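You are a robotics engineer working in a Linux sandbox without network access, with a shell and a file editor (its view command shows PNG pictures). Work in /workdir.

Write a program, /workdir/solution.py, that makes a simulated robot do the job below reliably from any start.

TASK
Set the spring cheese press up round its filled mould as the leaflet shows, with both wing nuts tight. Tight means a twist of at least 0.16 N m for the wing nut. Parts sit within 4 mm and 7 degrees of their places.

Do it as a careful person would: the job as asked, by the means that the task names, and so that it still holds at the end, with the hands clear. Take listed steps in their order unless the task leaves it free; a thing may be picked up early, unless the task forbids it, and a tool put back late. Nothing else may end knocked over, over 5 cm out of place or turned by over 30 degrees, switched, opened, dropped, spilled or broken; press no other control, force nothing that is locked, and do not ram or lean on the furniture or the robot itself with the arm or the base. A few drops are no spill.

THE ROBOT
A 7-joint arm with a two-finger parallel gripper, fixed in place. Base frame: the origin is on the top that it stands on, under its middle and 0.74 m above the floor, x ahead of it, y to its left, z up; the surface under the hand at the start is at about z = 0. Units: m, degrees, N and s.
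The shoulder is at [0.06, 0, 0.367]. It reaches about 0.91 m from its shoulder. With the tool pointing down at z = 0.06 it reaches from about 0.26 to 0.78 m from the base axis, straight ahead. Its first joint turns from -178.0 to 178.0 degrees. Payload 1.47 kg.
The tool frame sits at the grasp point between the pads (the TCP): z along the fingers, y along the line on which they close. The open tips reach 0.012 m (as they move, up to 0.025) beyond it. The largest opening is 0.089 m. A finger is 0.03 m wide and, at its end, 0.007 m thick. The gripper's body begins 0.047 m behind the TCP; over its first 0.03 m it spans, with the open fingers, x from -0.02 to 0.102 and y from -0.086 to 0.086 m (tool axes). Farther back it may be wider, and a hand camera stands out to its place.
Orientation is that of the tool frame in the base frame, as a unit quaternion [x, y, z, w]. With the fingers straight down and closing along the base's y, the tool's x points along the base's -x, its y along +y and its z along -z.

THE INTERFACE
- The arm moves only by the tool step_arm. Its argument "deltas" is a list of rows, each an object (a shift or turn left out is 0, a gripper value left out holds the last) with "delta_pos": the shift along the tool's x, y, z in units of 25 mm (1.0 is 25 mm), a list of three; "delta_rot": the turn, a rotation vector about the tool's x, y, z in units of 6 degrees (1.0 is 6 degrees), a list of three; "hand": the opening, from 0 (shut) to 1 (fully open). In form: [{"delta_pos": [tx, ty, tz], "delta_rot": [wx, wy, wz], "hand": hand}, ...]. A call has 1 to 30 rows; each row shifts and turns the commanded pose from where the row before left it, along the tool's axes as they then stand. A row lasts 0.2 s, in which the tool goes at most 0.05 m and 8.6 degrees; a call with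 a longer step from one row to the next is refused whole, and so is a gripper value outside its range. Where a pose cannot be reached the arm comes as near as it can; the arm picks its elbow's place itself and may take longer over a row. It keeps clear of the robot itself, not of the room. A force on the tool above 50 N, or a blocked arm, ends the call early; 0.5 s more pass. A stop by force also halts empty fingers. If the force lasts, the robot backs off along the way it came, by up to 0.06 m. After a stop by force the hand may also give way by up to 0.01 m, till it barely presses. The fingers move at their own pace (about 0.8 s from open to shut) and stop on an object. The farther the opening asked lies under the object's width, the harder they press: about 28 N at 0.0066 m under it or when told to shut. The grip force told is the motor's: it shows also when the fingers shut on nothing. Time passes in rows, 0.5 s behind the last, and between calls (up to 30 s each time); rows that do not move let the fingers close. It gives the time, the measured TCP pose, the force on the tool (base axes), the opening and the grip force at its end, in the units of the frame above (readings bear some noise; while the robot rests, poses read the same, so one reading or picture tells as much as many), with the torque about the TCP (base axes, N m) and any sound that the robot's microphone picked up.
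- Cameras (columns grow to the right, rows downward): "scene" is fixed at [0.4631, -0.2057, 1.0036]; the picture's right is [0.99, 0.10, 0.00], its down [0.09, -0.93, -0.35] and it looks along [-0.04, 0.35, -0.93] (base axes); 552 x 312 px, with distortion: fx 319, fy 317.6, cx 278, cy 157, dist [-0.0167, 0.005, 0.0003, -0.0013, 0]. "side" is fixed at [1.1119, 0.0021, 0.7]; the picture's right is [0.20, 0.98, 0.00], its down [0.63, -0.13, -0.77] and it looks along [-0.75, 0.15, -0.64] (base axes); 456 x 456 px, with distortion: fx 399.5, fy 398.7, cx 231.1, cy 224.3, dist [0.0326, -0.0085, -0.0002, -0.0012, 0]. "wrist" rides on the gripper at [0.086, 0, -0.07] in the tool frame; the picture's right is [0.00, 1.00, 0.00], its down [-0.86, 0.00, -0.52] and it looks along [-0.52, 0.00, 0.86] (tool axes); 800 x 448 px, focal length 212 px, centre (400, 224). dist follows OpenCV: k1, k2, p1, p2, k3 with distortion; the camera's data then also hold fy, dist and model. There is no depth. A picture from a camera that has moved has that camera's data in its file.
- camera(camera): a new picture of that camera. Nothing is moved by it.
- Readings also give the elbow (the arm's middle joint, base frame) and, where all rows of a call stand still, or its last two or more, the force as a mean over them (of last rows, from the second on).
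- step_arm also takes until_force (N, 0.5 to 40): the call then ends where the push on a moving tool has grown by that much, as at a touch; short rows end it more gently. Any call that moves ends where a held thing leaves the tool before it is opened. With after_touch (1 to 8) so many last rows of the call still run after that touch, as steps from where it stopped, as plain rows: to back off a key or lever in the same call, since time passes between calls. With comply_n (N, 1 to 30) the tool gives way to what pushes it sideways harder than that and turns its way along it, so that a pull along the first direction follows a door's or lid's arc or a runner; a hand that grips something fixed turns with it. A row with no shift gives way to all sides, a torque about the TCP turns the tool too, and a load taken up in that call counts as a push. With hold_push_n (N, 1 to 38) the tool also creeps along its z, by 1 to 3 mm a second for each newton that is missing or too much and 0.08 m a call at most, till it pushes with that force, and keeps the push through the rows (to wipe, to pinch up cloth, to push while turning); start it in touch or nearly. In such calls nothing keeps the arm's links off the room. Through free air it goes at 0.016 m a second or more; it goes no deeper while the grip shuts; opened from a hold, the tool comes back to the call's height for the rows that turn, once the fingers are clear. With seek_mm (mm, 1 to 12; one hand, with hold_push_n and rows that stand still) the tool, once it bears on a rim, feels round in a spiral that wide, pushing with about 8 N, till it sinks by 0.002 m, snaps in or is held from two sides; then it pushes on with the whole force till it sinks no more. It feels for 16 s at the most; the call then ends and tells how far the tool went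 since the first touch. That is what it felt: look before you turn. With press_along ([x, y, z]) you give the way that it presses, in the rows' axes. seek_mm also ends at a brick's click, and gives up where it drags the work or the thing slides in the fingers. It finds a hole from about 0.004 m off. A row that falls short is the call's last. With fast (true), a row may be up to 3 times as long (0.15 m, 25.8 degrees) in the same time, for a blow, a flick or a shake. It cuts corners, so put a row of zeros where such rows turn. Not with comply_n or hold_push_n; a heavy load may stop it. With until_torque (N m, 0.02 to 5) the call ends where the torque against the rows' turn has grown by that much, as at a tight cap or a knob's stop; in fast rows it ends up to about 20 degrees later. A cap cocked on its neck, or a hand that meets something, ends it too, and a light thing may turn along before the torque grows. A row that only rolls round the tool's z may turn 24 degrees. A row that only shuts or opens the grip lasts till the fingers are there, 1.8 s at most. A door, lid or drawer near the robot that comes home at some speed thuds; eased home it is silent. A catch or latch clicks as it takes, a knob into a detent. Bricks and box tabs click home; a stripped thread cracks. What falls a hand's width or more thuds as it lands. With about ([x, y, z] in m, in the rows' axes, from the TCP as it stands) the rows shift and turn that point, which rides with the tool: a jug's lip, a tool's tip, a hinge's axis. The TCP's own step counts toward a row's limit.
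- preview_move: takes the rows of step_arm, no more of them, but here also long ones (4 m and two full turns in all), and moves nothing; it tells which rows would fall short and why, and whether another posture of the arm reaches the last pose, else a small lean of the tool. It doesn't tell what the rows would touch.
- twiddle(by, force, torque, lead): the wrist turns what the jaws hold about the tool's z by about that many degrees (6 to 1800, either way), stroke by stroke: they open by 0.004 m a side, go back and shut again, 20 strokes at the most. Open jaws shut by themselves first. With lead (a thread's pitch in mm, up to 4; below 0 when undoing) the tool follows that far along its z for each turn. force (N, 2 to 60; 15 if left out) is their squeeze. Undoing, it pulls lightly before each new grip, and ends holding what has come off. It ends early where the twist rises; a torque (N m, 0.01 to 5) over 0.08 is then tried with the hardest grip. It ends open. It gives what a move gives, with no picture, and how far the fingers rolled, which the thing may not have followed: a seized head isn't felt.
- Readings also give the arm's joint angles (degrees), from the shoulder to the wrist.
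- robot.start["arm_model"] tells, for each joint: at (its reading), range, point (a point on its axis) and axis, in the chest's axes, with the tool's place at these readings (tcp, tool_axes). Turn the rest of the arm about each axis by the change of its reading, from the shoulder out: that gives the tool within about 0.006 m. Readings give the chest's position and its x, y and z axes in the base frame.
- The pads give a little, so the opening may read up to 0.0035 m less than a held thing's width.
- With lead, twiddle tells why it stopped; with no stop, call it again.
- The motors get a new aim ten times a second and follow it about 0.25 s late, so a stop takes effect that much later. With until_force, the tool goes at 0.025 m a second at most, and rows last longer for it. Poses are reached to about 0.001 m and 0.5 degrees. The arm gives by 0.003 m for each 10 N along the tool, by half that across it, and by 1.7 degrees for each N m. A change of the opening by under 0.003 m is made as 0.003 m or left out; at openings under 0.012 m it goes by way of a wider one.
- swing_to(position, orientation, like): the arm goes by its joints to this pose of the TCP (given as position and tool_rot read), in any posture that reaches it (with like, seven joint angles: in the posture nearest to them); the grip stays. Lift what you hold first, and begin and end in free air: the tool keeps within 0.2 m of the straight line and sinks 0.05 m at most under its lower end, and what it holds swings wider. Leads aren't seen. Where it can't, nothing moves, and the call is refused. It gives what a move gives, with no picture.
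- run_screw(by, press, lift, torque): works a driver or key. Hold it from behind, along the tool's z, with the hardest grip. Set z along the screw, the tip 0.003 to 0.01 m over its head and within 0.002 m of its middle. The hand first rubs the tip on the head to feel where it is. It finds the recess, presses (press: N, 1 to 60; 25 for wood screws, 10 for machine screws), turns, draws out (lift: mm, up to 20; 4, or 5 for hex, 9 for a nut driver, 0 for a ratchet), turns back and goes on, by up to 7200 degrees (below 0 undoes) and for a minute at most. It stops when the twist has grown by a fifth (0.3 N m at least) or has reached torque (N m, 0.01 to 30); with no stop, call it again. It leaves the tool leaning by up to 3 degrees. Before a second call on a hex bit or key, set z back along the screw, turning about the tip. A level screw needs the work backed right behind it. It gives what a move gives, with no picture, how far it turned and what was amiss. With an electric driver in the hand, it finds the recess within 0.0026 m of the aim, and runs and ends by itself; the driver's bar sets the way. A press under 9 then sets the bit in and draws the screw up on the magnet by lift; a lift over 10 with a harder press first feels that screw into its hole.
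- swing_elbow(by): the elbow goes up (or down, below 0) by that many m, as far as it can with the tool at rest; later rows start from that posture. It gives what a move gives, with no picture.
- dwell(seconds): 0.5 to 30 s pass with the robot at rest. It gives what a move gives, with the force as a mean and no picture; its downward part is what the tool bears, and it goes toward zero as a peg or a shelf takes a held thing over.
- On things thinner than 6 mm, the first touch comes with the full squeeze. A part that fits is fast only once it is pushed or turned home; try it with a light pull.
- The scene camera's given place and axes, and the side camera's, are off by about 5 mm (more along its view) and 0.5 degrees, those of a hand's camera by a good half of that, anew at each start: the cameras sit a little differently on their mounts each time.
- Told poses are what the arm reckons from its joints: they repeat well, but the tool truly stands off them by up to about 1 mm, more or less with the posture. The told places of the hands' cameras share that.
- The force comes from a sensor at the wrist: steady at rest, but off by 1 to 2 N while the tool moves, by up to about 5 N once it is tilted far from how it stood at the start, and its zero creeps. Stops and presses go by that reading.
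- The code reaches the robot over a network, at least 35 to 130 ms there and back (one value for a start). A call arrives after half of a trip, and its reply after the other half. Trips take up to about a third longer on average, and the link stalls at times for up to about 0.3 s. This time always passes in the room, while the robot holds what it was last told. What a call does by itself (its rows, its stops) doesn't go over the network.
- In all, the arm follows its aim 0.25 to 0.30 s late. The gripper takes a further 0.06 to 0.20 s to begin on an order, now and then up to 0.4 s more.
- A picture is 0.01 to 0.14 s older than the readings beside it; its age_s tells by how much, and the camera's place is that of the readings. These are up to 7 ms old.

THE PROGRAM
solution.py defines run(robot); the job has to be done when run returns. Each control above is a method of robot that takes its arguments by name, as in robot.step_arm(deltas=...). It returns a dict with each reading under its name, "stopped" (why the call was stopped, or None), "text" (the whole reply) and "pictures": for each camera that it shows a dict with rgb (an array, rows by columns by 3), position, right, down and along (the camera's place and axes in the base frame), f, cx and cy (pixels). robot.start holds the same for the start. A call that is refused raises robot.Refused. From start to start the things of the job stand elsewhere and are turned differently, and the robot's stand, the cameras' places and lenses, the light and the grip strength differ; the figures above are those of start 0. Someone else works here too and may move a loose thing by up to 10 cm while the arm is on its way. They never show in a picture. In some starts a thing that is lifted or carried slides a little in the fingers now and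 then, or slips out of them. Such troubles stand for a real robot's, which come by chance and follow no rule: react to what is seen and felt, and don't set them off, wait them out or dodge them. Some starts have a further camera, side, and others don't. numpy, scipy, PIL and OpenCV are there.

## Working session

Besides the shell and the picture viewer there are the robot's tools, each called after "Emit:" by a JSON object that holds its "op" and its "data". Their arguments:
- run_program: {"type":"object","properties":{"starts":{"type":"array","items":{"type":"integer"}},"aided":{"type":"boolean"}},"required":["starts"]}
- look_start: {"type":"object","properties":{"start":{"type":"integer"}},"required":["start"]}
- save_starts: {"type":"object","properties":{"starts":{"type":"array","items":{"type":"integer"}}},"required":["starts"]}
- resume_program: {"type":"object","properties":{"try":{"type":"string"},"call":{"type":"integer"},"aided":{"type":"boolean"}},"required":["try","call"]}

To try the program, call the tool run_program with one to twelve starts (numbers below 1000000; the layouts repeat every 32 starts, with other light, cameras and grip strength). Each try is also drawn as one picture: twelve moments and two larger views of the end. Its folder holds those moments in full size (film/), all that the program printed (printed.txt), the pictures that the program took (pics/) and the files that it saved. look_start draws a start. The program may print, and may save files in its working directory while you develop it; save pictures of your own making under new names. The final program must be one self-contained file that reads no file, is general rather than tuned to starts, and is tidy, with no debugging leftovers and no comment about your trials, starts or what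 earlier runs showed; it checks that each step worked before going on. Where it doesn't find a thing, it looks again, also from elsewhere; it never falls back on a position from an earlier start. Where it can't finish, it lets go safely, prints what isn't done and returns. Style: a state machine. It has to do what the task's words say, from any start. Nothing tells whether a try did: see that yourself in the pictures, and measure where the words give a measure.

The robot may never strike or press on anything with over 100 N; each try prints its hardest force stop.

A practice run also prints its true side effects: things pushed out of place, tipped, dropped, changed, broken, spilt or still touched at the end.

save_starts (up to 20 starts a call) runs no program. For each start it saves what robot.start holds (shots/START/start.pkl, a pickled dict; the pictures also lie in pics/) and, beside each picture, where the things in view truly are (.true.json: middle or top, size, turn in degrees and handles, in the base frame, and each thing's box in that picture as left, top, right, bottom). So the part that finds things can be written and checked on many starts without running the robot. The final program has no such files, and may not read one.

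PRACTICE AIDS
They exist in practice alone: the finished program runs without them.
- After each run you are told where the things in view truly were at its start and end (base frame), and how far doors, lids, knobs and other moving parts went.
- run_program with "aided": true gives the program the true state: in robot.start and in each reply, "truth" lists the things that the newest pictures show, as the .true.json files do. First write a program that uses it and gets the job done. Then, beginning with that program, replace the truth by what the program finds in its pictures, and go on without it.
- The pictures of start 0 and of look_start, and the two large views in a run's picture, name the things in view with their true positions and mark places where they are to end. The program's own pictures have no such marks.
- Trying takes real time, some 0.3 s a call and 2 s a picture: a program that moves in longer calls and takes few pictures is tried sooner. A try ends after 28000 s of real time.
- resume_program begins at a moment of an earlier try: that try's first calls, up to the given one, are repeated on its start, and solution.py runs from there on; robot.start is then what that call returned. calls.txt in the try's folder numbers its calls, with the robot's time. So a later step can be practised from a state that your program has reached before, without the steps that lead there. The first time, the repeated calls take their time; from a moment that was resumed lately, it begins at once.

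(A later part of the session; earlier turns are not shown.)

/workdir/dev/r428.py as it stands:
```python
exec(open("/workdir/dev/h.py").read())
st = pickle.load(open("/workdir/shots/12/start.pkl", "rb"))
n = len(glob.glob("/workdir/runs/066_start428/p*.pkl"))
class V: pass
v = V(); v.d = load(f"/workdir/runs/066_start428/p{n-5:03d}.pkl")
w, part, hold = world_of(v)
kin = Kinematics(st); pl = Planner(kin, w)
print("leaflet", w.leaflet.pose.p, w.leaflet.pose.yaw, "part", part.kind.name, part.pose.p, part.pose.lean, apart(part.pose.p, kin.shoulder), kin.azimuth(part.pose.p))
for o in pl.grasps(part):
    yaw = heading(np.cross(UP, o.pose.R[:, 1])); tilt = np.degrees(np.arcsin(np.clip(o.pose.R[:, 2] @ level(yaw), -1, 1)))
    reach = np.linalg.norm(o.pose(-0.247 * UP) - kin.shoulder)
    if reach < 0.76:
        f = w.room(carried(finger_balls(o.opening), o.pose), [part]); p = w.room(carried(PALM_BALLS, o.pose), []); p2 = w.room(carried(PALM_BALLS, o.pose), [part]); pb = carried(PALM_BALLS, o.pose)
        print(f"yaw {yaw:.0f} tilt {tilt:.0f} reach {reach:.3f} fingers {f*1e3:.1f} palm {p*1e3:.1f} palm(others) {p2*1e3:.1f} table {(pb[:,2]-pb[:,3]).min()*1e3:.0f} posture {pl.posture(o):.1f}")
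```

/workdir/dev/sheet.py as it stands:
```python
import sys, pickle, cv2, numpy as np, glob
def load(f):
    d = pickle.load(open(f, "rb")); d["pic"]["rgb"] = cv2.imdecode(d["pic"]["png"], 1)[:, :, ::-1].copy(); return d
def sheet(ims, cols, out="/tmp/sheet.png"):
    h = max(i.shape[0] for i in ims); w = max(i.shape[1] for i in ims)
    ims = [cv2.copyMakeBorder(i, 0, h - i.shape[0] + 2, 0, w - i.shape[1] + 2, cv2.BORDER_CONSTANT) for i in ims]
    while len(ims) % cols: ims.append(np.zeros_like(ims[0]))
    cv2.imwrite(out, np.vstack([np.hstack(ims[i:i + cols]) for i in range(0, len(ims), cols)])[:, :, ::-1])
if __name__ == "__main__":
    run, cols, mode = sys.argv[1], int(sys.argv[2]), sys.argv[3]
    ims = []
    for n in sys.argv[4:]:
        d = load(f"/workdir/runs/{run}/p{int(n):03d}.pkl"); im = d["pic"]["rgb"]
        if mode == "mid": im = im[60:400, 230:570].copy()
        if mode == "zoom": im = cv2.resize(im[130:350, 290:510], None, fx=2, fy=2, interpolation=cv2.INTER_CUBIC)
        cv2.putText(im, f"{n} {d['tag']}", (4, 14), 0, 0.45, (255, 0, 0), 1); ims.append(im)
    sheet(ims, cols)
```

```bash
cd /workdir && cat dev/h.py; python3 dev/r428.py; tail -40 runs/066_start428/log.txt
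```

```text
import sys, glob, pickle, time, json, os; sys.path.insert(0, "/workdir/dev")
src = "".join(open(f"/workdir/src/{n}.py").read() for n in ("a_geo", "b_arm", "c1_shapes", "c2_view", "c3_eyes"))
exec(compile(src, "src", "exec"))
x = open("/workdir/src/x_debug.py").read(); exec(x[x.index("_NAMES = "):x.index("_job_init")])
from sheet import load, sheet
np.set_printoptions(precision=2, suppress=True, linewidth=200)
def trace(*a): pass
KINDS = {k.name: k for k in SHAPES}
def pic(run, n, mount):
    d = load(f"/workdir/runs/{run}/p{n:03d}.pkl"); v = View(d["pic"], Pose(*d["belief"]["tool"]), d["width"], mount); v.rgb = d["pic"]["rgb"]; v.d = d; v.n = n
    return v
def mount_of(run):
    f = f"/workdir/dev/mount_{run}.npy"
    if not os.path.exists(f):
        m = Calibration(); V = [pic(run, n, m) for n in range(1, 7)]; learn_table_colour(V, m); learn_mount(V, m); np.save(f, np.r_[m.mount.p, rotvec(m.mount.R), m.warmth, m.light])
    a = np.load(f); return Calibration(Pose(a[:3], rot(a[3:6])), a[6], a[7])
def world_of(v):
    w = World(); P = [w.base, w.leaflet] + w.steps; b = v.d["belief"]
    for p, (pose, fitted) in zip(P, b["parts"]): p.pose, p.fitted = pose and Pose(*pose), fitted
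    return w, (P[b["part"]] if b["part"] is not None else None), b["hold"] and Pose(*b["hold"])
def overlay(v, items, things=(), zoom=3, half=75, at=None):
    c = v.project(at if at is not None else items[0][1](UP * items[0][0].height / 2)); x0, y0 = int(np.clip(c[0] - half, 0, 800 - 2 * half)), int(np.clip(c[1] - half, 0, 448 - 2 * half))
    im = cv2.resize(v.rgb[y0:y0 + 2 * half, x0:x0 + 2 * half], None, fx=zoom, fy=zoom, interpolation=cv2.INTER_CUBIC)
    for kind, pose, *col in items:
        for u in v.project(pose(v.edges(kind, pose, [t for t in things if t[1] is not SHAPES[kind] or np.linalg.norm(t[0].p - pose.p) > 0.02])[:, 0])):
            cv2.circle(im, tuple(np.round(((u - [x0, y0] + 0.5) * zoom - 0.5) * 16).astype(int)), 14, col[0] if col else (255, 0, 0), -1, cv2.LINE_AA, 4)
    return im
RUNS = ["016_start1", "016_start6", "016_start10"] + [f"018_start{s}" for s in (2, 3, 5, 7, 8, 9, 12, 21)]
def truths(V):
    seen = []
    for v in V:
        for t in v.d["truth"]: seen[:] = [o for o in seen if not (o["name"] == t["name"] and apart(o["centre"], t["centre"]) < 0.01)] + [t]
    return [(k, true_pose(k, t)) for k in SHAPES for t in seen if t["name"] == _NAMES[k.name]]
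def err(kind, a, b):
    mid = UP * kind.height / 2
    return np.r_[(a(mid) - b(mid)) * 1e3, 0 if kind.is_round else wrap(a.yaw - b.yaw, 180), np.degrees(np.arccos(np.clip(a.R[:, 2] @ b.R[:, 2], -1, 1)))]
leaflet [0.45 0.56 0.  ] -90.93660324219087 part mould [0.29 0.82 0.  ] 0.05479472149535462 0.8545800232145326 74.21957920782383
yaw -135 tilt -30 reach 0.753 fingers 45.6 palm 20.4 palm(others) 92.2 table 58 posture inf
yaw -120 tilt -30 reach 0.739 fingers 41.5 palm 20.4 palm(others) 83.3 table 58 posture inf
yaw -105 tilt -30 reach 0.735 fingers 37.9 palm 20.4 palm(others) 73.8 table 58 posture inf
yaw -90 tilt -30 reach 0.740 fingers 33.7 palm 20.4 palm(others) 63.7 table 58 posture inf
yaw -75 tilt -30 reach 0.755 fingers 30.2 palm 20.4 palm(others) 49.1 table 58 posture inf
yaw 45 tilt 30 reach 0.753 fingers 45.6 palm 20.4 palm(others) 92.2 table 93 posture inf
yaw 60 tilt 30 reach 0.739 fingers 41.5 palm 20.4 palm(others) 83.3 table 93 posture inf
yaw 75 tilt 30 reach 0.735 fingers 37.9 palm 20.4 palm(others) 73.8 table 93 posture inf
yaw 90 tilt 30 reach 0.740 fingers 33.7 palm 20.4 palm(others) 63.7 table 93 posture inf
yaw 105 tilt 30 reach 0.755 fingers 30.2 palm 20.4 palm(others) 56.0 table 93 posture inf
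yaw 30 tilt 38 reach 0.760 fingers 54.0 palm 15.8 palm(others) 106.7 table 87 posture inf
yaw 45 tilt 38 reach 0.732 fingers 47.2 palm 15.8 palm(others) 95.7 table 87 posture inf
yaw 60 tilt 38 reach 0.714 fingers 42.9 palm 15.8 palm(others) 83.9 table 87 posture inf
yaw 75 tilt 38 reach 0.709 fingers 38.0 palm 15.8 palm(others) 70.1 table 87 posture inf
yaw 90 tilt 38 reach 0.716 fingers 31.6 palm 15.8 palm(others) 60.9 table 87 posture inf
yaw 105 tilt 38 reach 0.735 fingers 25.6 palm 15.8 palm(others) 51.9 table 87 posture inf
yaw -150 tilt -40 reach 0.756 fingers 54.5 palm 14.8 palm(others) 107.7 table 39 posture inf
yaw -135 tilt -40 reach 0.727 fingers 47.7 palm 14.8 palm(others) 96.5 table 39 posture inf
yaw -120 tilt -40 reach 0.709 fingers 42.8 palm 14.8 palm(others) 76.4 table 39 posture inf
yaw -105 tilt -40 reach 0.703 fingers 38.2 palm 14.8 palm(others) 60.9 table 39 posture inf
yaw -90 tilt -40 reach 0.710 fingers 31.0 palm 14.8 palm(others) 60.1 table 39 posture inf
yaw -75 tilt -40 reach 0.730 fingers 24.6 palm 14.7 palm(others) 38.6 table 39 posture inf
yaw -60 tilt -40 reach 0.760 fingers 34.4 palm 14.7 palm(others) 15.2 table 39 posture inf
yaw 30 tilt 46 reach 0.748 fingers 56.2 palm 12.2 palm(others) 110.7 table 81 posture inf
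yaw 45 tilt 46 reach 0.714 fingers 49.3 palm 12.2 palm(others) 96.7 table 81 posture inf
yaw 60 tilt 46 reach 0.693 fingers 42.6 palm 12.2 palm(others) 55.1 table 81 posture inf
yaw 75 tilt 46 reach 0.686 fingers 38.5 palm 12.2 palm(others) 33.2 table 81 posture inf
yaw 90 tilt 46 reach 0.695 fingers 28.9 palm 12.2 palm(others) 47.3 table 81 posture inf
yaw 105 tilt 46 reach 0.717 fingers 21.6 palm 12.2 palm(others) 47.3 table 81 posture inf
yaw 120 tilt 46 reach 0.752 fingers 29.5 palm 12.2 palm(others) 37.4 table 81 posture inf
yaw -150 tilt -50 reach 0.743 fingers 57.5 palm 11.1 palm(others) 112.5 table 20 posture inf
yaw -135 tilt -50 reach 0.707 fingers 49.8 palm 11.1 palm(others) 91.0 table 20 posture inf
yaw -120 tilt -50 reach 0.684 fingers 42.4 palm 11.1 palm(others) 42.8 table 20 posture inf
yaw -105 tilt -50 reach 0.677 fingers 38.7 palm 11.1 palm(others) 14.9 table 20 posture inf
yaw -90 tilt -50 reach 0.686 fingers 27.4 palm 11.1 palm(others) 33.3 table 20 posture inf
yaw -75 tilt -50 reach 0.711 fingers 19.0 palm 11.1 palm(others) 28.4 table 20 posture inf
yaw -60 tilt -50 reach 0.747 fingers 26.4 palm 5.0 palm(others) 5.0 table 20 posture inf
yaw 30 tilt 55 reach 0.739 fingers 58.7 palm 10.8 palm(others) 113.9 table 66 posture inf
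yaw 45 tilt 55 reach 0.700 fingers 49.6 palm 10.8 palm(others) 86.8 table 66 posture inf
yaw 60 tilt 55 reach 0.675 fingers 42.3 palm 10.8 palm(others) 31.2 table 66 posture inf
yaw 75 tilt 55 reach 0.667 fingers 38.0 palm -6.9 palm(others) -6.9 table 66 posture inf
yaw 90 tilt 55 reach 0.677 fingers 25.3 palm 10.8 palm(others) 19.2 table 66 posture inf
yaw 105 tilt 55 reach 0.704 fingers 15.3 palm 10.8 palm(others) 41.7 table 66 posture inf
yaw 120 tilt 55 reach 0.744 fingers 22.7 palm 10.8 palm(others) 23.8 table 66 posture inf
  PIC 78 
  560.4 swing p [0.0909 0.3588 0.3095] e [-0.3  0.3 -0.5] [ 0.1 -0.1 -0. ] F [ 0.3 -0.4 -0.7] T [0.05 0.03 0.02] w 0.0888 [ 82 -20   3 140   1  60 -36]   
  PIC 79 
  563.1 swing p [0.0975 0.4286 0.3102] e [0.2 0.3 0.2] [ 0.1 -0.   0.2] F [ 0.4 -0.6 -0.9] T [ 0.07  0.   -0.01] w 0.0888 [ 85 -21   3 151 -31  25  53]   
  PIC 80 
  564.5 swing p [0.2819 0.4037 0.3092] e [ 0.7  0.6 -0.8] [0.1 0.2 0.4] F [ 0.2 -0.1 -1. ] T [-0.02 -0.04 -0.03] w 0.0888 [ 62 -15   2 146 -32  25  54]   
  PIC 81 
  566.0 swing p [0.4275 0.2223 0.3091] e [ 0.  -0.6 -0.9] [0.  0.2 0.1] F [-0.1 -0.3 -0.8] T [-0.07 -0.07 -0.02] w 0.0888 [ 33 -21   1 151 -32  26  54]   
  PIC 82 
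  567.7 swing p [0.383  0.1591 0.3097] e [ 0.3  0.1 -0.3] [-0.1  0.1 -0.1] F [ 0.7 -0.5 -0.7] T [0.07 0.1  0.01] w 0.0888 [ 27 -20  -1 140   0  60  85]   
  PIC 83 
  MOUNT [-1.6608 -1.5703  3.1202] [-0.1782 -0.1126 -0.2146] -0.05499999999999961 4.5551467
  CANDIDATES base [0.5, 0.04, 0.02, 0.0, 0.05, 0.06]
  CANDIDATES leaflet [0.25, 0.04, 0.04, 0.01, 0.01]
  CANDIDATES cross bar [0.62, 0.08, 0.0, 0.05, 0.07, 0.08]
  CANDIDATES follower [0.63, 0.0, 0.19, 0.0, 0.04]
  CANDIDATES mould [0.47, 0.08, 0.06, 0.0, 0.0, 0.0]
  CANDIDATES wing nut [0.49, 0.45, 0.11, 0.04, 0.05, 0.06]
  CANDIDATES collar [0.7, 0.66, 0.14, 0.03, 0.03]
  CANDIDATES spring [0.32, 0.23, 0.01, 0.01]
  FOUND 
    base err [-0.6  0.9 -0.1] yaw 0.3 lean 0/0
    leaflet err [ 0.7 -1.5  0.2] yaw -0.9 lean 0/0
    mould err [0.2 1.7 0.1] yaw 0.0 lean 0/0
    follower err [ 1.   1.1 -0.1] yaw 0.0 lean 0/0
    cross bar err [0.5 0.9 0.1] yaw 0.4 lean 0/0
    spring err [-2.6  1.6 -0. ] yaw 0.0 lean 0/0
    spring err [ 0.7 -1.2 -0. ] yaw 0.0 lean 0/0
    collar err [ 1.7 -0.  -0.6] yaw 0.0 lean 0/0
    collar err [ 0.8  0.4 -0.6] yaw 0.0 lean 0/0
    wing nut err [ 0.6 -0.1  0. ] yaw 0.1 lean 90/90
    wing nut err [ 0.3 -0.   0. ] yaw -0.1 lean 90/90
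STATE choose mould
STATE plan mould
SETBACK there is no room to take the mould
STATE finish mould
  598.8 rest p [0.383  0.1594 0.3097] e [ 0.3  0.4 -0.3] [-0.1  0.1  0.2] F [ 0.4 -0.5 -0.6] T [0.08 0.06 0.01] w 0.0888 [ 27 -20  -1 140   0  60  85]   
  599.6 follow p [0.383  0.1594 0.3097] e [0. 0. 0.] [0. 0. 0.] F [ 0.5 -0.6 -0.8] T [0.08 0.07 0.01] w 0.0888 [ 27 -20  -1 140   0  60  85]   
  600.5 follow p [0.3831 0.1594 0.3098] e [0.1 0.  0.1] [0. 0. 0.] F [ 0.4 -0.5 -0.6] T [0.08 0.07 0.  ] w 0.0888 [ 27 -20  -1 140   0  60  85]   [('until_force', 8)]
  601.3 follow p [0.383  0.1596 0.3204] e [0.  0.2 0.5] [0. 0. 0.] F [ 0.2 -0.5 -0.7] T [0.07 0.04 0.01] w 0.0888 [ 27 -21  -1 139   0  62  85]   
```

```bash
cd /workdir && cat src/a_geo.py | sed -n 1,400p
```

```text
"""Sets a spring cheese press up round its mould and tightens both wing nuts.

Every part is found with the hand's camera, by fitting a model of its shape to the pictures. Grasps and arm
postures are chosen against a model of the obstacles. A state machine (Job) works through the leaflet's steps,
checks each one, and fetches a part again if it was moved or has slipped.
"""
import itertools
from dataclasses import dataclass, field

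import cv2
import numpy as np
from scipy import ndimage, optimize, spatial
from scipy.spatial.transform import Rotation

MM = 1e-3
UP = np.array([0.0, 0.0, 1.0])
FLAT = np.array([1.0, 1.0, 0.0])


class Setback(Exception):
    """A step did not work; it may be tried again."""


# ---------------------------------------------------------------- geometry

def rot(vector):
    return cv2.Rodrigues(np.asarray(vector, float))[0]


def rotvec(R):
    return Rotation.from_matrix(R).as_rotvec()


def spin(degrees):
    return rot(UP * np.radians(degrees))


def tipped(yaw, lean):
    """Axes whose x heads for yaw and whose z leans from the upright by lean."""
    return spin(yaw) @ rot([np.radians(lean), 0, 0])


def level(degrees):
    return spin(degrees)[:, 0]


def heading(vector):
    return np.degrees(np.arctan2(vector[1], vector[0]))


def wrap(degrees, period=360):
    return (degrees + period / 2) % period - period / 2


def apart(a, b):
    return float(np.hypot(a[0] - b[0], a[1] - b[1]))


def down(yaw, tilt=0):
    """Tool axes: x heads for yaw, and the fingers lean from straight down toward x by tilt."""
    return spin(yaw) @ np.diag([1.0, -1.0, -1.0]) @ rot([0, np.radians(tilt), 0])


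@dataclass
class Pose:
    p: np.ndarray
    R: np.ndarray = field(default_factory=lambda: np.eye(3))

    def __matmul__(self, other):
        return Pose(self(other.p), self.R @ other.R)

    def __call__(self, points):
        return np.asarray(points) @ self.R.T + self.p

    def inverse(self):
        return Pose(-self.p @ self.R, self.R.T)

    def shifted(self, shift):
        return Pose(self.p + shift, self.R)

    def turned(self, turn, about):
        return Pose(about + turn @ (self.p - about), turn @ self.R)

    @property
    def yaw(self):
        return heading(self.R[:, 0])

    @property
    def lean(self):
        return np.degrees(np.arccos(np.clip(self.R[2, 2], -1, 1)))


# ---------------------------------------------------------------- the press

@dataclass(frozen=True)
class Kind:
    """A part's size. Its frame lies in the middle of its underside, with z up and x along its length."""
    name: str
    length: float
    width: float
    height: float
    held_width: float = 0    # of the place where the jaws take it
    opening: float = 0       # of the jaws on their way to it
    tips_at: float = 0       # height of the finger tips on it
    mouth: float = 0         # height at which it meets what it is fitted to
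    seat: float = 0          # height of its underside in the finished press
    leans: tuple = (0,)      # with which it can rest on the table

    @property
    def is_round(self):
        return self.length == self.width

    def hull(self):
        """Points round the part's bottom, its shoulder and its top."""
        if self.is_round:
            angles = np.linspace(0, 2 * np.pi, 16, endpoint=False)
            outline = np.c_[np.cos(angles), np.sin(angles)] * self.width / 2
        else:
            outline = np.array([(x * self.length, y * self.width)
                                for x in np.linspace(-0.5, 0.5, 11) for y in (-0.5, 0.5)])
        top = outline * {FOLLOWER: 2 * KNOB_RADIUS / self.width, NUT: (1, 0.25)}.get(self, 1)
        rings = ((outline, 0), (outline, min(SHOULDER, self.height)), (top, self.height))
        return np.vstack([np.insert(points, 2, height, axis=1) for points, height in rings])


BASE = Kind("base", 0.230, 0.144, 0.032)
DISH = Kind("drip dish", 0.108, 0.108, 0.020, 0.005, 0.024, 0.009, 0.042, 0.032)
MOULD = Kind("mould", 0.084, 0.084, 0.072, 0.084, 0.089, 0.040, 0.041, 0.035)
FOLLOWER = Kind("follower", 0.076, 0.076, 0.044, 0.034, 0.052, 0.024, 0.107, 0.081)
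BAR = Kind("cross bar", 0.216, 0.030, 0.018, 0.030, 0.048, 0.005, 0.193, 0.125, (0, 90))
SPRING = Kind("spring", 0.015, 0.015, 0.028, 0.015, 0.032, 0.006, 0.193, 0.143, (0, 90))
COLLAR = Kind("collar", 0.024, 0.024, 0.009, 0.024, 0.040, 0.0015, 0.193, 0.171)
NUT = Kind("wing nut", 0.042, 0.016, 0.021, 0.016, 0.034, 0.003, 0.193, 0.188, (0, 90, 121))
LEAFLET = Kind("leaflet", 0.420, 0.193, 0.265)

ROD_AT, ROD_RADIUS, ROD_TOP = 0.088, 0.004, 0.193
PEG_AT = 0.043
PITCH = 1.25 * MM
KNOB_RADIUS = 0.017
SHOULDER = 0.012          # height of the follower's disc, and of a nut's boss
WING_ROLL = 17            # degrees by which a lying nut can roll before a wing meets the table
LEAFLET_RUN = 0.165


def resting(kind, spot, R):
    """The pose, with the given axes, of a part that touches the table and has its middle over a spot."""
    return Pose((spot - R[:, 2] * kind.height / 2) * FLAT - UP * (kind.hull() @ R[2]).min(), R)


def ways_to_rest(kind, spot):
    """Poses that a small part may have at a spot, in steps of 45 degrees."""
    return [resting(kind, spot, tipped(yaw, lean)) for lean in kind.leans
            for yaw in range(0, (45 if kind.is_round else 180) if lean == 0 else (180 if kind.is_round else 360), 45)]


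def ways_to_lean(kind, spot, yaw):
    """Poses of a large part that rests on the table at one side and on something else at the other."""
    turns = [rot(level(yaw + side) * np.arctan2(rise, kind.length if side % 180 else kind.width))
             for rise in (0.02, 0.04) for side in range(0, 360, 45 if kind.is_round else 90)]
    poses = [resting(kind, spot, turn @ tipped(yaw, lean)) for lean in kind.leans for turn in turns]
    return [pose for pose in poses if pose.lean < 100]


@dataclass(eq=False)
class Part:
    kind: Kind
    pose: Pose = None
    rod: int = 0             # -1 or 1 for a part that goes on one rod
    at_press: Pose = None    # where it last was, once it has been brought to the press
    fitted: bool = False
    tight: bool = False
    turned: float = 0        # degrees by which a nut has been run down

    @property
    def upright(self):
        return self.pose.lean < 45

    @property
    def middle(self):
        return self.pose(UP * self.kind.height / 2)

    @property
    def on_table(self):
        return self.middle[2] < max(self.kind.height, 0.02)

    def at_rest(self):
        """The nearest pose in which the part rests on the table."""
        lean = min(self.kind.leans, key=lambda lean: abs(lean - self.pose.lean))
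        return resting(self.kind, self.middle, tipped(heading(self.pose.R[:, 2]) + 90 if lean else self.pose.yaw, lean))

    def off_rest(self):
        """The motion from that pose to the one that it has; it is none unless the part lies on something."""
        return self.pose @ self.at_rest().inverse()

    def solids(self):
        kind, pose = self.kind, self.pose
        top = pose(kind.hull())[:, 2].max()
        if not self.upright:
            return [slab(Pose(self.middle, pose.R), kind.length + 4 * MM, kind.height + 4 * MM, top)]
        if kind is BASE:
            return [slab(pose, kind.length, kind.width, top)] + \
                [post(pose([side * ROD_AT, 0, 0]), ROD_RADIUS, ROD_TOP) for side in (-1, 1)] + \
                [post(pose([x * PEG_AT, y * PEG_AT, 0]), 0.003, 0.041) for x in (-1, 1) for y in (-1, 1)]
        if kind is FOLLOWER:
            return [post(pose.p, kind.width / 2, pose.p[2] + SHOULDER), post(pose.p, KNOB_RADIUS, top)]
        return [post(pose.p, kind.width / 2, top) if kind.is_round else slab(pose, kind.length, kind.width, top)]


# ---------------------------------------------------------------- obstacles

def post(at, radius, top):
    return at[0], at[1], 0, 0, 0, radius, top


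def slab(pose, length, width, top):
    return pose.p[0], pose.p[1], np.radians(pose.yaw), length / 2, width / 2, 0, top


STAND_PLATE = slab(Pose(np.array([0.003, 0.045, 0])), 0.266, 0.340, 0.100)
STAND_FOOT = post((0, 0), 0.11, 0.07)    # the plate juts out over it, and low parts can get under the plate
STAND_POST = post((-0.09, 0.17), 0.045, 1.0)
ARM_FOOT = post((0.06, 0), 0.065, 0.45)
LINK_OBSTACLES = (STAND_PLATE, post((-0.09, 0.17), 0.005, 1.0))    # the robot itself gives the post its berth
LAST_AZIMUTH = 85         # the forearm is clear of the post up to here


def gaps(solids, points):
    """Distance of each point from the nearest solid. A solid is a rounded box that rises from the table."""
    x, y, yaw, a, b, radius, top = np.array(solids).T
    dx, dy = points[..., :1] - x, points[..., 1:2] - y
    u = np.abs(dx * np.cos(yaw) + dy * np.sin(yaw)) - a
    v = np.abs(dy * np.cos(yaw) - dx * np.sin(yaw)) - b
    beside = np.hypot(np.maximum(u, 0), np.maximum(v, 0)) + np.minimum(np.maximum(u, v), 0) - radius
    above = points[..., 2:] - top
    outside = np.hypot(np.maximum(beside, 0), np.maximum(above, 0))
    return (outside + np.minimum(np.maximum(beside, above), 0)).min(-1)


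class World:
    """Where things are believed to be."""

    def __init__(self):
        self.base, self.leaflet = Part(BASE), Part(LEAFLET)
        self.steps = [Part(kind) for kind in (DISH, MOULD, FOLLOWER, BAR)] + \
            [Part(kind, rod=rod) for kind in (SPRING, COLLAR, NUT) for rod in (1, -1)]
        self.mould, self.nuts = self.steps[1], self.steps[-2:]
        self.bare_spots = np.zeros((0, 4))    # places on the table, each with the radius that is seen to be clear

    def known(self, but=()):
        return [part for part in [self.base] + self.steps if part.pose is not None and part not in but]

    def seat(self, part):
        if part.kind is FOLLOWER and self.mould.fitted:
            return self.mould.pose @ Pose(UP * (FOLLOWER.seat - MOULD.seat))
        return self.base.pose @ Pose(np.array([part.rod * ROD_AT, 0, part.kind.seat]))

    def seated(self, part):
        """Whether a part is in its place; a nut may be anywhere on its way down the thread."""
        seat = self.seat(part)
        above, lowest = part.pose.p[2] - seat.p[2], (-13 if part.kind is NUT else -4) * MM
        return apart(part.pose.p, seat.p) < 3.3 * MM and part.pose.lean < 6 and lowest < above < 4 * MM

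    def place(self, part, pose):
        """Notes a part's pose; what is fitted to the base goes with it."""
        if part is self.base and part.pose is not None:
            for other in self.steps:
                if other.fitted:
                    other.pose = pose @ part.pose.inverse() @ other.pose
        part.pose = pose

    def backdrop(self):
        """The wall behind the leaflet, and the back corners of the table with their crockery."""
        pose = self.leaflet.pose
        if pose is None:
            return []
        return [slab(pose @ Pose(np.array([0, 0.62, 0])), 3, 1, 2)] + \
            [slab(pose @ Pose(np.array([side * 0.7, 0, 0])), 0.4, 0.24, 0.2) for side in (-1, 1)]

    def room(self, balls, but=(), fixed=(STAND_PLATE, STAND_POST, ARM_FOOT)):
        """The least distance of balls (..., n, 4) from everything on the table."""
        points = balls[..., :3]
        solids = [solid for part in self.known(but) for solid in part.solids()]
        gap = gaps(solids + self.backdrop() + list(fixed), points)
        pose = self.leaflet.pose
        if pose is not None:
            slope = np.array([0, -LEAFLET.height, LEAFLET_RUN]) / np.hypot(LEAFLET.height, LEAFLET_RUN)
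            face = (pose.inverse()(points) + [0, LEAFLET.width / 2, 0]) @ slope
            card = gaps([slab(pose, LEAFLET.length, LEAFLET.width, LEAFLET.height)], points)
            gap = np.minimum(gap, np.maximum(card, face))
        return (gap - balls[..., 3]).min(-1)


# ---------------------------------------------------------------- the robot's shape

FULL_OPENING = 0.089
PAD_HALF = 0.015


def tip_reach(opening):
    return np.interp(opening, [0, 0.022, 0.045, 0.067, 0.089], [0.0242, 0.025, 0.0233, 0.019, 0.012])


def finger_balls(opening):
    tip, pad = tip_reach(opening), opening / 2
    rows = [(0.0115, pad + 0.0035, tip - 0.0035, 0.0035), (0.010, pad + 0.005, tip - 0.015, 0.005),
            (0.009, pad + 0.007, tip - 0.030, 0.007), (0.007, pad + 0.011, tip - 0.046, 0.011),
            (0.006, pad + 0.026, tip - 0.061, 0.013), (0.006, 0.046 + 0.31 * opening, -0.068, 0.014)]
    return np.array([(i * x, side * y, z, r) for x, y, z, r in rows for i in (-1, 0, 1) for side in (-1, 1)])


PALM_BALLS = np.array(
    [(x, y, -0.055, 0.008) for x in (-0.013, 0, 0.013) for y in np.linspace(-0.042, 0.042, 7)] +
    [(0, y, z, r) for y in (-0.026, 0, 0.026) for z, r in ((-0.078, 0.028), (-0.100, 0.031))] +
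    [(0, y, -0.128, 0.039) for y in (-0.015, 0.015)] +
    [(0, 0, z, 0.046) for z in np.linspace(-0.16, -0.26, 5)] +
    [(-0.040, y, z, 0.018) for y in (-0.010, 0.010) for z in (-0.098, -0.122)] +
    [(0.086, 0, -0.072, 0.021), (0.066, 0, -0.092, 0.011), (0.048, 0, -0.108, 0.011),
     (0, 0.048, -0.162, 0.014)])


def dots(points):
    return np.insert(points, 3, 0, axis=1)


def carried(balls, pose):
    return np.c_[pose(balls[:, :3]), balls[:, 3]]


class Kinematics:
    """The arm's chain of joints; angles are in radians."""
    TURN_SCALE = 0.3

    def __init__(self, start):
        model, chest = start["arm_model"], np.array(start["chest position"])
        self.at, self.limits = np.radians(model["at"]), np.radians(model["range"])
        self.points = np.array(model["point"]) + chest
        self.axes = np.array(model["axis"]) / np.linalg.norm(model["axis"], axis=1)[:, None]
        self.tool = Pose(np.array(model["tcp"]) + chest,
                         Rotation.from_matrix(np.transpose(model["tool_axes"])).as_matrix())
        self.shoulder = self.points[1]

    def azimuth(self, point):
        return heading(point - self.shoulder)

    def around(self, azimuth, radius, height):
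        return self.shoulder * FLAT + radius * level(azimuth) + UP * height

    def chain(self, q):
        link, points, axes = Pose(np.zeros(3)), [], []
        for point, axis, change in zip(self.points, self.axes, q - self.at):
            points.append(link(point))
            axes.append(link.R @ axis)
            turn = rot(axis * change)
            link = link @ Pose(point - turn @ point, turn)
        return link @ self.tool, np.array(points), np.array(axes)

    def forward(self, q):
        return self.chain(q)[0]

    def link_balls(self, q):
        _, points, axes = self.chain(q)
        elbow, wrist = points[3], points[5]
        balls = [(*(wrist - axes[4] * back), 0.055) for back in (0.06, 0.12, 0.18, 0.24, 0.30)]
        balls += [(*(wrist + axes[5] * side - axes[4] * back), 0.05) for side in (-0.05, 0, 0.05) for back in (0, 0.06)]
        return np.array(balls + [(*elbow, 0.085)])

    def toward(self, q, pose, weights=1.0):
        """One least-motion step toward a pose: new joints, the error before it, and the Jacobian."""
        now, points, axes = self.chain(q)
        error = np.r_[pose.p - now.p, self.TURN_SCALE * rotvec(pose.R @ now.R.T)]
        J = np.vstack([np.cross(axes, now.p - points).T, self.TURN_SCALE * axes.T]) * weights
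        step = weights * (J.T @ np.linalg.solve(J @ J.T + 2e-5 * np.eye(6), error))
        step *= min(1, 0.4 / (np.abs(step).max() + 1e-9))
        low, high = np.minimum(self.limits[:, 0] + 0.06, q), np.maximum(self.limits[:, 1] - 0.06, q)
        return np.clip(q + step, low, high), np.linalg.norm(error), J

    def solve(self, pose, elbow=0):
        """Joints that reach the pose with the third joint at elbow degrees, or None."""
        azimuth = self.azimuth(pose.p)
        roll = wrap(azimuth - heading(np.cross(UP, pose.R[:, 1])))
        q = np.radians(np.clip([azimuth - 0.8 * elbow, 25, elbow, 115, 0, 40, roll], -170, 170))
        for _ in range(40):
            q, error, _ = self.toward(q, pose, np.array([1, 1, 0, 1, 0.5, 1, 1]))
            if error < 0.3 * MM:
                return q
        return None

    def glide(self, q, shift):
        """Joints after a straight shift as the robot makes it (None if out of reach), and how freely it goes."""
        start, freedom = self.forward(q), 1.0
        for part in np.linspace(0, 1, 2 + int(np.linalg.norm(shift) / 0.02)):
            for _ in range(3):
                q, error, J = self.toward(q, start.shifted(shift * part))
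            if error > MM:
                return None, 0
            freedom = min(freedom, np.linalg.svd(J, compute_uv=False)[-1])
        return q, freedom

    def stand_upper_arm(self, q):
        """A posture near q in which the upper arm is upright and the tool points down."""
```

```bash
cd /workdir && cat src/d_job.py | head -420
```

```text
# ---------------------------------------------------------------- the job

TIGHT = 0.23              # N m, with a margin over the twist that is asked
FIRST_TURN = 120          # degrees, with which a nut takes the thread
STROKE_OPENING = 0.056    # clears the wings
LOOKOUT = 0.33            # a height at which the hand is above everything on the table
# Turn from the base's azimuth, reach, roll and tilt of the hand.
VIEWPOINTS = ((-35, 0.36, -60, 0), (-30, 0.43, 0, 31), (0, 0.46, 0, 31), (30, 0.43, 0, 31), (35, 0.36, 60, 0))


class Job:
    """The state machine. Each state is a method that returns the next state, or None at the end."""
    MOST_SETBACKS = 12       # in one step
    MOST_STATES = 500
    MOST_GRASPS = 8

    def __init__(self, robot):
        self.robot, self.world, self.arm = robot, World(), Arm(robot)
        self.planner, self.eyes = Planner(self.arm.kin, self.world), Eyes(self.arm, self.world)
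        self.part = None      # the part being worked on
        self.hold = None      # its pose in the tool frame while it is held
        self.grasp = None     # how it is taken
        self.then = None      # the state that follows the grasp
        self.fitting = None   # how it is put in
        self.setbacks = self.grasps = self.surveys = 0

    def run(self):
        state, steps = self.look_round, itertools.count()
        while state is not None and self.setbacks < self.MOST_SETBACKS + 3:
            if self.setbacks >= self.MOST_SETBACKS or next(steps) > self.MOST_STATES:
                state = self.finish
            try:
                trace("STATE", state.__name__, self.part and self.part.kind.name)
                state = state()
            except (Setback, self.robot.Refused, ValueError, cv2.error) as trouble:
                trace("SETBACK", trouble)
                print(f"{state.__name__}: {trouble}")
                self.count_setbacks(self.setbacks + 1)
                state = self.recover
        undone = [f"{part.kind.name} not fitted" for part in self.world.steps if not part.fitted] + \
            ["wing nut not tight" for nut in self.world.nuts if not nut.tight]
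        print("Not done: " + ", ".join(undone) if undone else "The press is set up, and both wing nuts are tight.")

    def count_setbacks(self, count):
        """With each setback in a step, fainter sightings and other ways are given a turn."""
        self.setbacks, self.planner.variety, self.eyes.strictness = count, min(count / 2, 4), max(0.9 ** count, 0.5)

    # ------------------------------------------------------------ going places

    def load(self):
        """The hand and what it holds, as balls in the tool frame, and a list of the parts that go along with it."""
        parts = [] if self.hold is None else [self.part]
        held = [dots(self.hold(part.kind.hull())) for part in parts]
        return np.vstack([finger_balls(self.arm.width), PALM_BALLS, *held]), parts

    def travel(self, goal, q):
        """Takes the hand, with what it holds, to a pose in free air."""
        arm = self.arm
        (rise, fall), postures = self.planner.route(arm.q, q, *self.load())
        if rise > MM and not arm.shift(UP * rise) and self.hold is not None:
            self.check_hold()
        for posture in postures[:-1]:
            arm.swing(posture)
        arm.swing(postures[-1], goal.shifted(UP * fall))
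        if fall > MM:
            self.go(goal)

    def go(self, goal, pace=0.03, **options):
        if not self.arm.move(goal, pace, **options):
            raise Setback(self.arm.stopped or "the hand did not get there")

    def go_above(self, option):
        self.travel(option.pose.shifted(UP * option.rise), option.above)

    def look_from(self, options):
        """A list with the view from the best of the options; it is empty if none of them is within reach."""
        option = self.planner.best(options)
        if option is None:
            return []
        self.go_above(option)
        return [self.eyes.look()]

    # ------------------------------------------------------------ holding

    def squeezed(self):
        """The opening that is asked of the jaws for a firm grip."""
        return max(0.0, self.grasp.width - self.grasp.give - 0.012)

    def holding(self):
        return self.hold is not None and self.arm.width > self.squeezed() + MM

    def check_hold(self):
        if not self.holding() or not self.grasp.grips(self.arm.width):
            raise Setback(f"the {self.part.kind.name} has slipped")

    def let_go(self, opening, rise, slide_out=0.0):
        self.part.pose, self.hold = self.arm.pose @ self.hold, None
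        self.arm.set_jaws(opening)
        if slide_out:
            self.arm.shift(-self.arm.aim.R[:, 2] * slide_out, 4 * MM)
        self.arm.shift(UP * rise)

    def best_fitting(self, hold):
        part, seat = self.part, self.world.seat(self.part)
        options = self.planner.placings(part, hold, seat, (0, 180) if part.kind is BAR else range(0, 360, 15))
        if part.kind is NUT:    # the wrist alone has to start the thread
            azimuth = self.arm.kin.azimuth(seat.p)
            options = [option for option in options
                       if option.pose.lean > 165 and wrap(azimuth - option.pose.yaw) < 155 - FIRST_TURN]
        for option in options:
            option.cost = 2 * abs(option.pose.R[:, 1] @ seat.R[:, 1]) if part.rod else 0
        nested = [other for other in self.world.steps if other.kind is MOULD and part.kind is FOLLOWER]
        return self.planner.best(options, but=[part] + nested)

    def best_setting_down(self, attitudes):
        """Where and how to put the held part on a bare spot of the table, in one of the given (axes, cost)."""
        kind, world, kin = self.part.kind, self.world, self.arm.kin
        spots, margins = world.bare_spots[:, :3], world.bare_spots[:, 3]
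        room = np.minimum(world.room(dots(spots)[:, None], [self.part]), margins) - kind.length / 2
        ways = [abs(apart(spot, kin.shoulder) - 0.52) / 0.05 + apart(spot, world.base.pose.p) / 0.1 for spot in spots]
        costs = ways + np.maximum(0, 0.14 - room) / 0.02
        good = [index for index in np.argsort(costs) if room[index] > 0.02 and kin.azimuth(spots[index]) < LAST_AZIMUTH]
        options = [Option(resting(kind, spots[index], spin(yaw) @ R) @ self.hold.inverse(),
                          min(self.grasp.width + 0.012, FULL_OPENING), costs[index] + cost)
                   for index in good[:12] for R, cost in attitudes for yaw in range(0, 360, 30)]
        return self.planner.best(options, but=[self.part])

    def set_down(self, attitudes=(), slide_out=0.0):
        """Puts the held part on a bare spot, or else back where it was taken."""
        option = self.best_setting_down(attitudes or [(self.part.at_rest().R, 0)]) or self.grasp
        self.go_above(option)
        if self.arm.move(option.pose.shifted(UP * 0.025), until_force=8):
            self.arm.move(option.pose.shifted(-UP * MM), 2 * MM, until_force=3)
        self.let_go(option.opening, option.rise, slide_out)

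    def over_seat(self, height):
        """The tool pose, headed as it is now, that holds the part upright over its seat at a height."""
        seat, now = self.world.seat(self.part), self.arm.aim @ self.hold
        yaw = now.yaw + wrap(seat.yaw - now.yaw, 180) if self.part.kind is BAR else now.yaw
        return Pose(seat.p * FLAT + UP * height, spin(yaw)) @ self.hold.inverse()

    def held_height(self):
        return (self.arm.pose @ self.hold).p[2]

    # ------------------------------------------------------------ states: finding

    def look_round(self):
        """Finds the base and the leaflet, from above everything and close to the robot."""
        arm, kin, world = self.arm, self.arm.kin, self.world
        arm.set_jaws(FULL_OPENING)
        arm.shift(UP * max(0, LOOKOUT - arm.pose.p[2]))
        views, start = [self.eyes.look()], kin.azimuth(arm.pose.p)
        middle, roll = np.clip(start, -25, 25) + (0, 15, -15)[self.setbacks % 3], np.copysign(155, arm.q[6])
        if arm.q[1] > 0 and abs(arm.q[2]) > np.radians(45):    # with the elbow out sideways the hand would sag
            arm.swing(kin.stand_upper_arm(arm.q))
        for turn in (-45, 0, 45)[::1 if start < middle else -1]:
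            pose = Pose(kin.around(middle + turn, 0.38, LOOKOUT), down(middle + turn - roll))
            q = kin.solve(pose)
            if q is not None:
                arm.swing(q, pose)
                views.append(self.eyes.look())
        self.eyes.get_bearings(views)
        trace("  FOUND", world)
        for part in (world.base, world.leaflet):
            if part.pose is None:
                raise Setback(f"the {part.kind.name} is not in sight")
        return self.survey

    def survey(self):
        """Looks over the table from several places round the base, other ones each time."""
        arm, kin = self.arm, self.arm.kin
        arm.set_jaws(FULL_OPENING)
        views, middle = [self.eyes.look()], kin.azimuth(self.world.base.pose.p)
        aside = (0, 1, -1)[self.surveys % 3]
        self.surveys += 1
        for turn, reach, roll, tilt in VIEWPOINTS[::1 if kin.azimuth(arm.pose.p) < middle else -1]:
            azimuth = min(middle + turn + 12 * aside, LAST_AZIMUTH)
            pose = Pose(kin.around(azimuth, reach, 0.31), down(azimuth + roll + 25 * aside, tilt))
            views += self.look_from([Option(pose, FULL_OPENING, rise=0)])
        self.eyes.search(views)
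        return self.choose

    def choose(self):
        """Takes up the first step of the leaflet that is not done."""
        world = self.world
        todo = [part for part in world.steps if not part.fitted]
        if not todo:
            return self.tighten
        self.part = todo[0]
        if any(part.pose is None for part in todo) and self.surveys < 3:
            return self.survey
        if self.part.pose is None:
            raise Setback(f"the {self.part.kind.name} is not in sight")
        return self.plan

    # ------------------------------------------------------------ states: fetching

    def plan(self):
        """Chooses a grasp to fit the part, else to stand it up, else a way to move it somewhere better."""
        part, planner = self.part, self.planner
        self.grasps += 1
        if self.grasps > self.MOST_GRASPS:
            self.grasps = 0
            raise Setback(f"the {part.kind.name} cannot be taken the right way")
        if part.upright:
            self.then = self.carry
            self.grasp = planner.best(planner.grasps(part), part,
                                      suits=lambda option: self.best_fitting(option.pose.inverse() @ part.pose))
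        else:
            self.then = self.stand_up
            self.grasp = planner.best(planner.righting_grasps(part), part)
        if self.grasp is None:
            self.then = self.relocate
            self.grasp = planner.best(planner.grasps(part) + planner.rough_grasps(part), part)
        if self.grasp is None and part.kind is FOLLOWER:
            self.then = self.drag
            self.grasp = planner.best_drag(part)
        if self.grasp is None:
            raise Setback(f"there is no room to take the {part.kind.name}")
        return self.approach

    def approach(self):
        """Comes down to the part in two stages, with a look before each."""
        arm, part, grasp = self.arm, self.part, self.grasp
        arm.set_jaws(grasp.opening)
        self.go_above(grasp)
        pose = grasp.pose
        for rise in (max(0.03, part.kind.height - part.kind.tips_at + 0.012), 0):
            before = part.pose
            self.eyes.find(part, self.eyes.look())
            turn = 0 if part.kind.is_round and part.upright else wrap(part.pose.yaw - before.yaw)
            tilt = (before.inverse() @ part.pose).lean
            if apart(before.p, part.pose.p) > 8 * MM or abs(turn) > 12 or tilt > (12 if part.rod else 7):
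                return self.plan
            pose = pose.turned(spin(turn), before.p).shifted((part.pose.p - before.p) * FLAT)
            self.go(pose.shifted(part.off_rest().R[:, 2] * rise), until_force=8)
        return self.drag if self.then == self.drag else self.pick

    def drag(self):
        """Draws the follower nearer under the finger tips."""
        arm, part = self.arm, self.part
        back = -level(arm.aim.yaw)
        ways = np.r_[np.zeros(10), np.linspace(0, DRAG, 20)]    # the push builds up first
        arm.follow([arm.aim.shifted(back * way) for way in ways], hold_push_n=6, press_along=(-UP @ arm.aim.R).tolist())
        part.pose = part.pose.shifted(back * DRAG)
        arm.shift(UP * self.grasp.rise)
        self.eyes.find(part, self.eyes.look())
        return self.plan

    def pick(self):
        arm, part, grasp = self.arm, self.part, self.grasp
        if part.kind is NUT and not part.upright:    # a wing may lie on the table, so the tips go right down to it
            arm.shift(-UP * 5 * MM, 1.5 * MM, until_force=3)
        arm.set_jaws(self.squeezed())
        if not grasp.grips(arm.width):
            arm.set_jaws(grasp.opening)
            raise Setback(f"the jaws missed the {part.kind.name}")
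        self.hold = arm.pose.inverse() @ part.pose
        if part.on_table:
            part.at_press = None
        self.go(arm.aim.shifted(UP * 0.025), 0.015)
        hull = part.pose(part.kind.hull())
        if gaps([STAND_PLATE], hull).min() < 0.015:    # the plate juts out over the table
            self.go(arm.aim.shifted(self.planner.way_out(dots(hull), [part])))
        self.check_hold()
        return self.then

    def relocate(self):
        self.set_down()
        self.eyes.find(self.part, self.eyes.look())
        return self.plan

    def stand_up(self):
        """Tips the lying part most of the way onto its underside; its weight does the rest."""
        part = self.part
        leans = (90,) if part.pose.lean > 105 else {BAR: (40, 45), SPRING: (0, 5, 10), NUT: (15, 20, 25)}[part.kind]
        self.set_down([(tipped(part.pose.yaw, lean), lean / 3) for lean in leans], 0.02 * (part.kind is BAR))
        if part.pose.lean < 60:
            part.pose = Pose(part.pose.p * FLAT, spin(part.pose.yaw))
        self.eyes.find(part, self.eyes.look())
        return self.plan

    def carry(self):
        self.fitting = self.best_fitting(self.hold)
        if self.fitting is None:
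            raise Setback(f"there is no room to fit the {self.part.kind.name}")
        self.go_above(self.fitting)
        return self.align

    # ------------------------------------------------------------ states: fitting

    def align(self):
        """Sees the base and the held part in one picture, and brings the part over its seat."""
        base = self.world.base
        for height in (0.015, 0.004):
            self.check_hold()
            view, before = self.eyes.look(), base.pose
            self.hold = self.eyes.in_hand(self.part, self.hold, view)
            self.eyes.find(base, view)
            if apart(before.p, base.pose.p) > 8 * MM or abs(wrap(base.pose.yaw - before.yaw)) > 5:
                return self.carry
            if (self.arm.pose @ self.hold).lean > 20:
                raise Setback(f"the {self.part.kind.name} has turned in the fingers")
            self.go(self.over_seat(self.part.kind.mouth + height), until_force=8)
            self.part.at_press = self.arm.pose @ self.hold
        return self.enter

    def enter(self):
        """Lowers the held part through the mouth of its seat, feeling round for the way in if it catches."""
        arm, kind = self.arm, self.part.kind
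        inside = max(kind.mouth - (12 if kind.mouth == ROD_TOP else 6) * MM, kind.seat)
        ahead = heading(np.cross(UP, arm.pose.R[:, 1]))
        probes = [(0, 0)] + [(radius, angle) for radius, count in ((1.3, 6), (2.6, 10), (3.9, 14))
                             for angle in np.arange(count) * 360 / count]
        for radius, angle in sorted(probes, key=lambda probe: probe[0] * (2 - abs(level(probe[1])[0]))):
            self.check_hold()
            aside = level(ahead + angle) * radius * MM
            arm.move(self.over_seat(kind.mouth + 3 * MM).shifted(aside))
            arm.move(self.over_seat(inside - MM).shifted(aside), MM, until_force=7)
            trace("LOWER", radius, angle, (arm.pose @ self.hold).p, arm.force)
            if self.held_height() < inside + 2 * MM:
                return self.start_thread if kind is NUT else self.lower
            arm.shift(UP * 4 * MM)
        raise Setback(f"the {kind.name} does not go in")

    def lower(self):
        """Takes the part down to its seat and lets go; on the rods it may slide the rest of the way."""
        arm, seat = self.arm, self.part.kind.seat
        for _ in range(3):
            if self.held_height() > seat + 8 * MM:
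                arm.shift(UP * (seat + 6 * MM - self.held_height()), 5 * MM, until_force=10)
            if seat + 2 * MM < self.held_height() < seat + 8 * MM:
                arm.shift(UP * (seat - MM - self.held_height()), 1.5 * MM, until_force=4)
        self.let_go(self.fitting.opening, self.fitting.rise)
        return self.check_fit

    def start_thread(self):
        self.arm.twist(FIRST_TURN, (self.arm.pose @ self.hold).p, pace=12, hold_push_n=4)
        self.let_go(STROKE_OPENING, 0.04)
        return self.check_fit

    def check_fit(self):
        self.part.at_press = self.part.pose
        return self.note_fit if self.eyes.on_seat(self.part, self.eyes.look()) else self.inspect

    def inspect(self):
        """Looks for the part on the press from several sides; if it is out of its place there, it is taken again."""
        part, seat, views = self.part, self.world.seat(self.part), []
        over = seat.p * FLAT + UP * (ROD_TOP + 0.045)
        self.arm.set_jaws(FULL_OPENING)
        for side in self.planner.random.uniform(0, 120) + np.array([0, 120, 240]):
            part.pose = part.at_press
            options = [Option(Pose(over, down(side + turn, tilt)), FULL_OPENING, (abs(turn) + abs(tilt)) / 20, rise=0)
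                       for turn in (0, -30, 30) for tilt in (0, -20, 20)]
            for view in self.look_from(options):
                if self.eyes.on_seat(part, view):
                    return self.note_fit
                views.append(view)
        if views and self.eyes.find_on_press(part, [part.at_press, seat], views):
            return self.note_fit if self.world.seated(part) else self.plan
        return self.survey

    def note_fit(self):
        self.part.fitted, self.grasps = True, 0
        self.count_setbacks(0)
        return self.choose

    # ------------------------------------------------------------ states: tightening

    def tighten(self):
        """Runs the nuts down by turns, so that the cross bar stays level."""
        loose = [nut for nut in self.world.nuts if not nut.tight]
        if not loose:
            return self.finish
        self.part = min(loose, key=lambda nut: nut.turned)
        if self.part.turned > 20 * 360:
            raise Setback("the wing nut does not get tight")
        return self.run_down

    def run_down(self):
        """Turns a nut by its boss, about half a turn at a stroke, till it meets the collar."""
        arm, nut = self.arm, self.part
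        azimuth = arm.kin.azimuth(self.world.seat(nut).p)

        def grip(yaw):
            height = nut.pose.p[2] + 4 * MM + tip_reach(NUT.width)
            return Pose(self.world.seat(nut).p * FLAT + UP * height, down(yaw + wrap(nut.pose.yaw - yaw, 180)))

        option = Option(grip(azimuth + 45), STROKE_OPENING, rise=0.04)
        if self.planner.posture(option) == np.inf:
            raise Setback("the wing nut is out of reach")
        arm.set_jaws(STROKE_OPENING)
        self.go_above(option)
        nut.at_press = nut.pose
        if not self.eyes.on_seat(nut, self.eyes.look()):
            nut.pose = nut.at_press
            if self.setbacks > 1:
                nut.fitted = False
                raise Setback("the wing nut is not seen on its rod")
        self.go(grip(option.pose.yaw), until_force=6)
        axis = arm.aim.p * FLAT
        for stroke in range(4):
            if stroke:
                arm.twist(-180, axis)
            arm.set_jaws(0)
            if abs(arm.width - NUT.width) > 3 * MM:
                arm.set_jaws(STROKE_OPENING)
                raise Setback("the jaws missed the wing nut")
            start = wrap(arm.aim.yaw - azimuth)
            free = arm.twist(start + 90, axis, pace=12, until_torque=0.1)
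            nut.tight = not free and self.snug(axis)
            turned = start - wrap(arm.pose.yaw - azimuth)
            trace("STROKE", nut.rod, arm.torque, arm.force, arm.width, nut.tight, round(turned))
            nut.pose, nut.turned = Pose(nut.pose.p - UP * PITCH * turned / 360, spin(arm.pose.yaw)), nut.turned + turned
            axis = axis + arm.force * FLAT * 0.03 * MM
            arm.set_jaws(STROKE_OPENING)
            if not free:
                break
```

```bash
cd /workdir && cat src/d_job.py | tail -n +421
```

```text
        arm.shift(UP * 0.04)
        return self.tighten

    def snug(self, axis):
        """Turns on in small steps, in which the pads come to bear on the wings. Returns whether the nut is tight."""
        for _ in range(22):
            self.arm.twist(2.5, axis)
            trace("SNUG", self.arm.torque, self.arm.force, self.arm.width)
            if self.arm.torque[2] > TIGHT:
                return True
        return False

    # ------------------------------------------------------------ states: trouble and the end

    def get_clear(self):
        """Lifts the hand off whatever it is at, and draws it back from what is still near it."""
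        arm = self.arm
        arm.rest()
        if not self.holding():
            self.hold = None
        top = ROD_TOP if gaps(self.world.base.solids(), arm.pose.p) < 0.25 else 0.08
        arm.aim = arm.pose
        arm.shift(UP * np.clip(top + 0.07 - arm.pose.p[2], 0, 0.25), 0.015)
        balls, parts = self.load()
        wrist = arm.kin.link_balls(arm.q)[:3]
        arm.shift(self.planner.way_out(np.vstack([carried(balls, arm.pose), wrist]), parts), until_force=8)

    def recover(self):
        if self.world.base.pose is not None:
            self.get_clear()
        if self.hold is not None:
            if self.setbacks == 1 and self.then == self.carry:
                return self.carry
            self.set_down()
            self.part.at_press = None
        if self.world.base.pose is None or self.world.leaflet.pose is None:
            return self.look_round
        lost_at_press = self.part and self.part.at_press and not self.part.fitted
        return self.inspect if lost_at_press else self.survey

    def finish(self):
        """Leaves the hand empty and clear of the press."""
        if self.world.base.pose is not None:
            self.get_clear()
        if self.hold is not None and self.setbacks <= self.MOST_SETBACKS:
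            self.set_down()
        elif self.hold is not None:    # there was no way to a bare spot
            self.arm.shift(-UP * self.arm.pose.p[2], until_force=3)
            self.let_go(self.grasp.opening, self.grasp.rise)
        self.arm.shift(UP * max(0, 0.32 - self.arm.pose.p[2]))


def run(robot):
    Job(robot).run()
```

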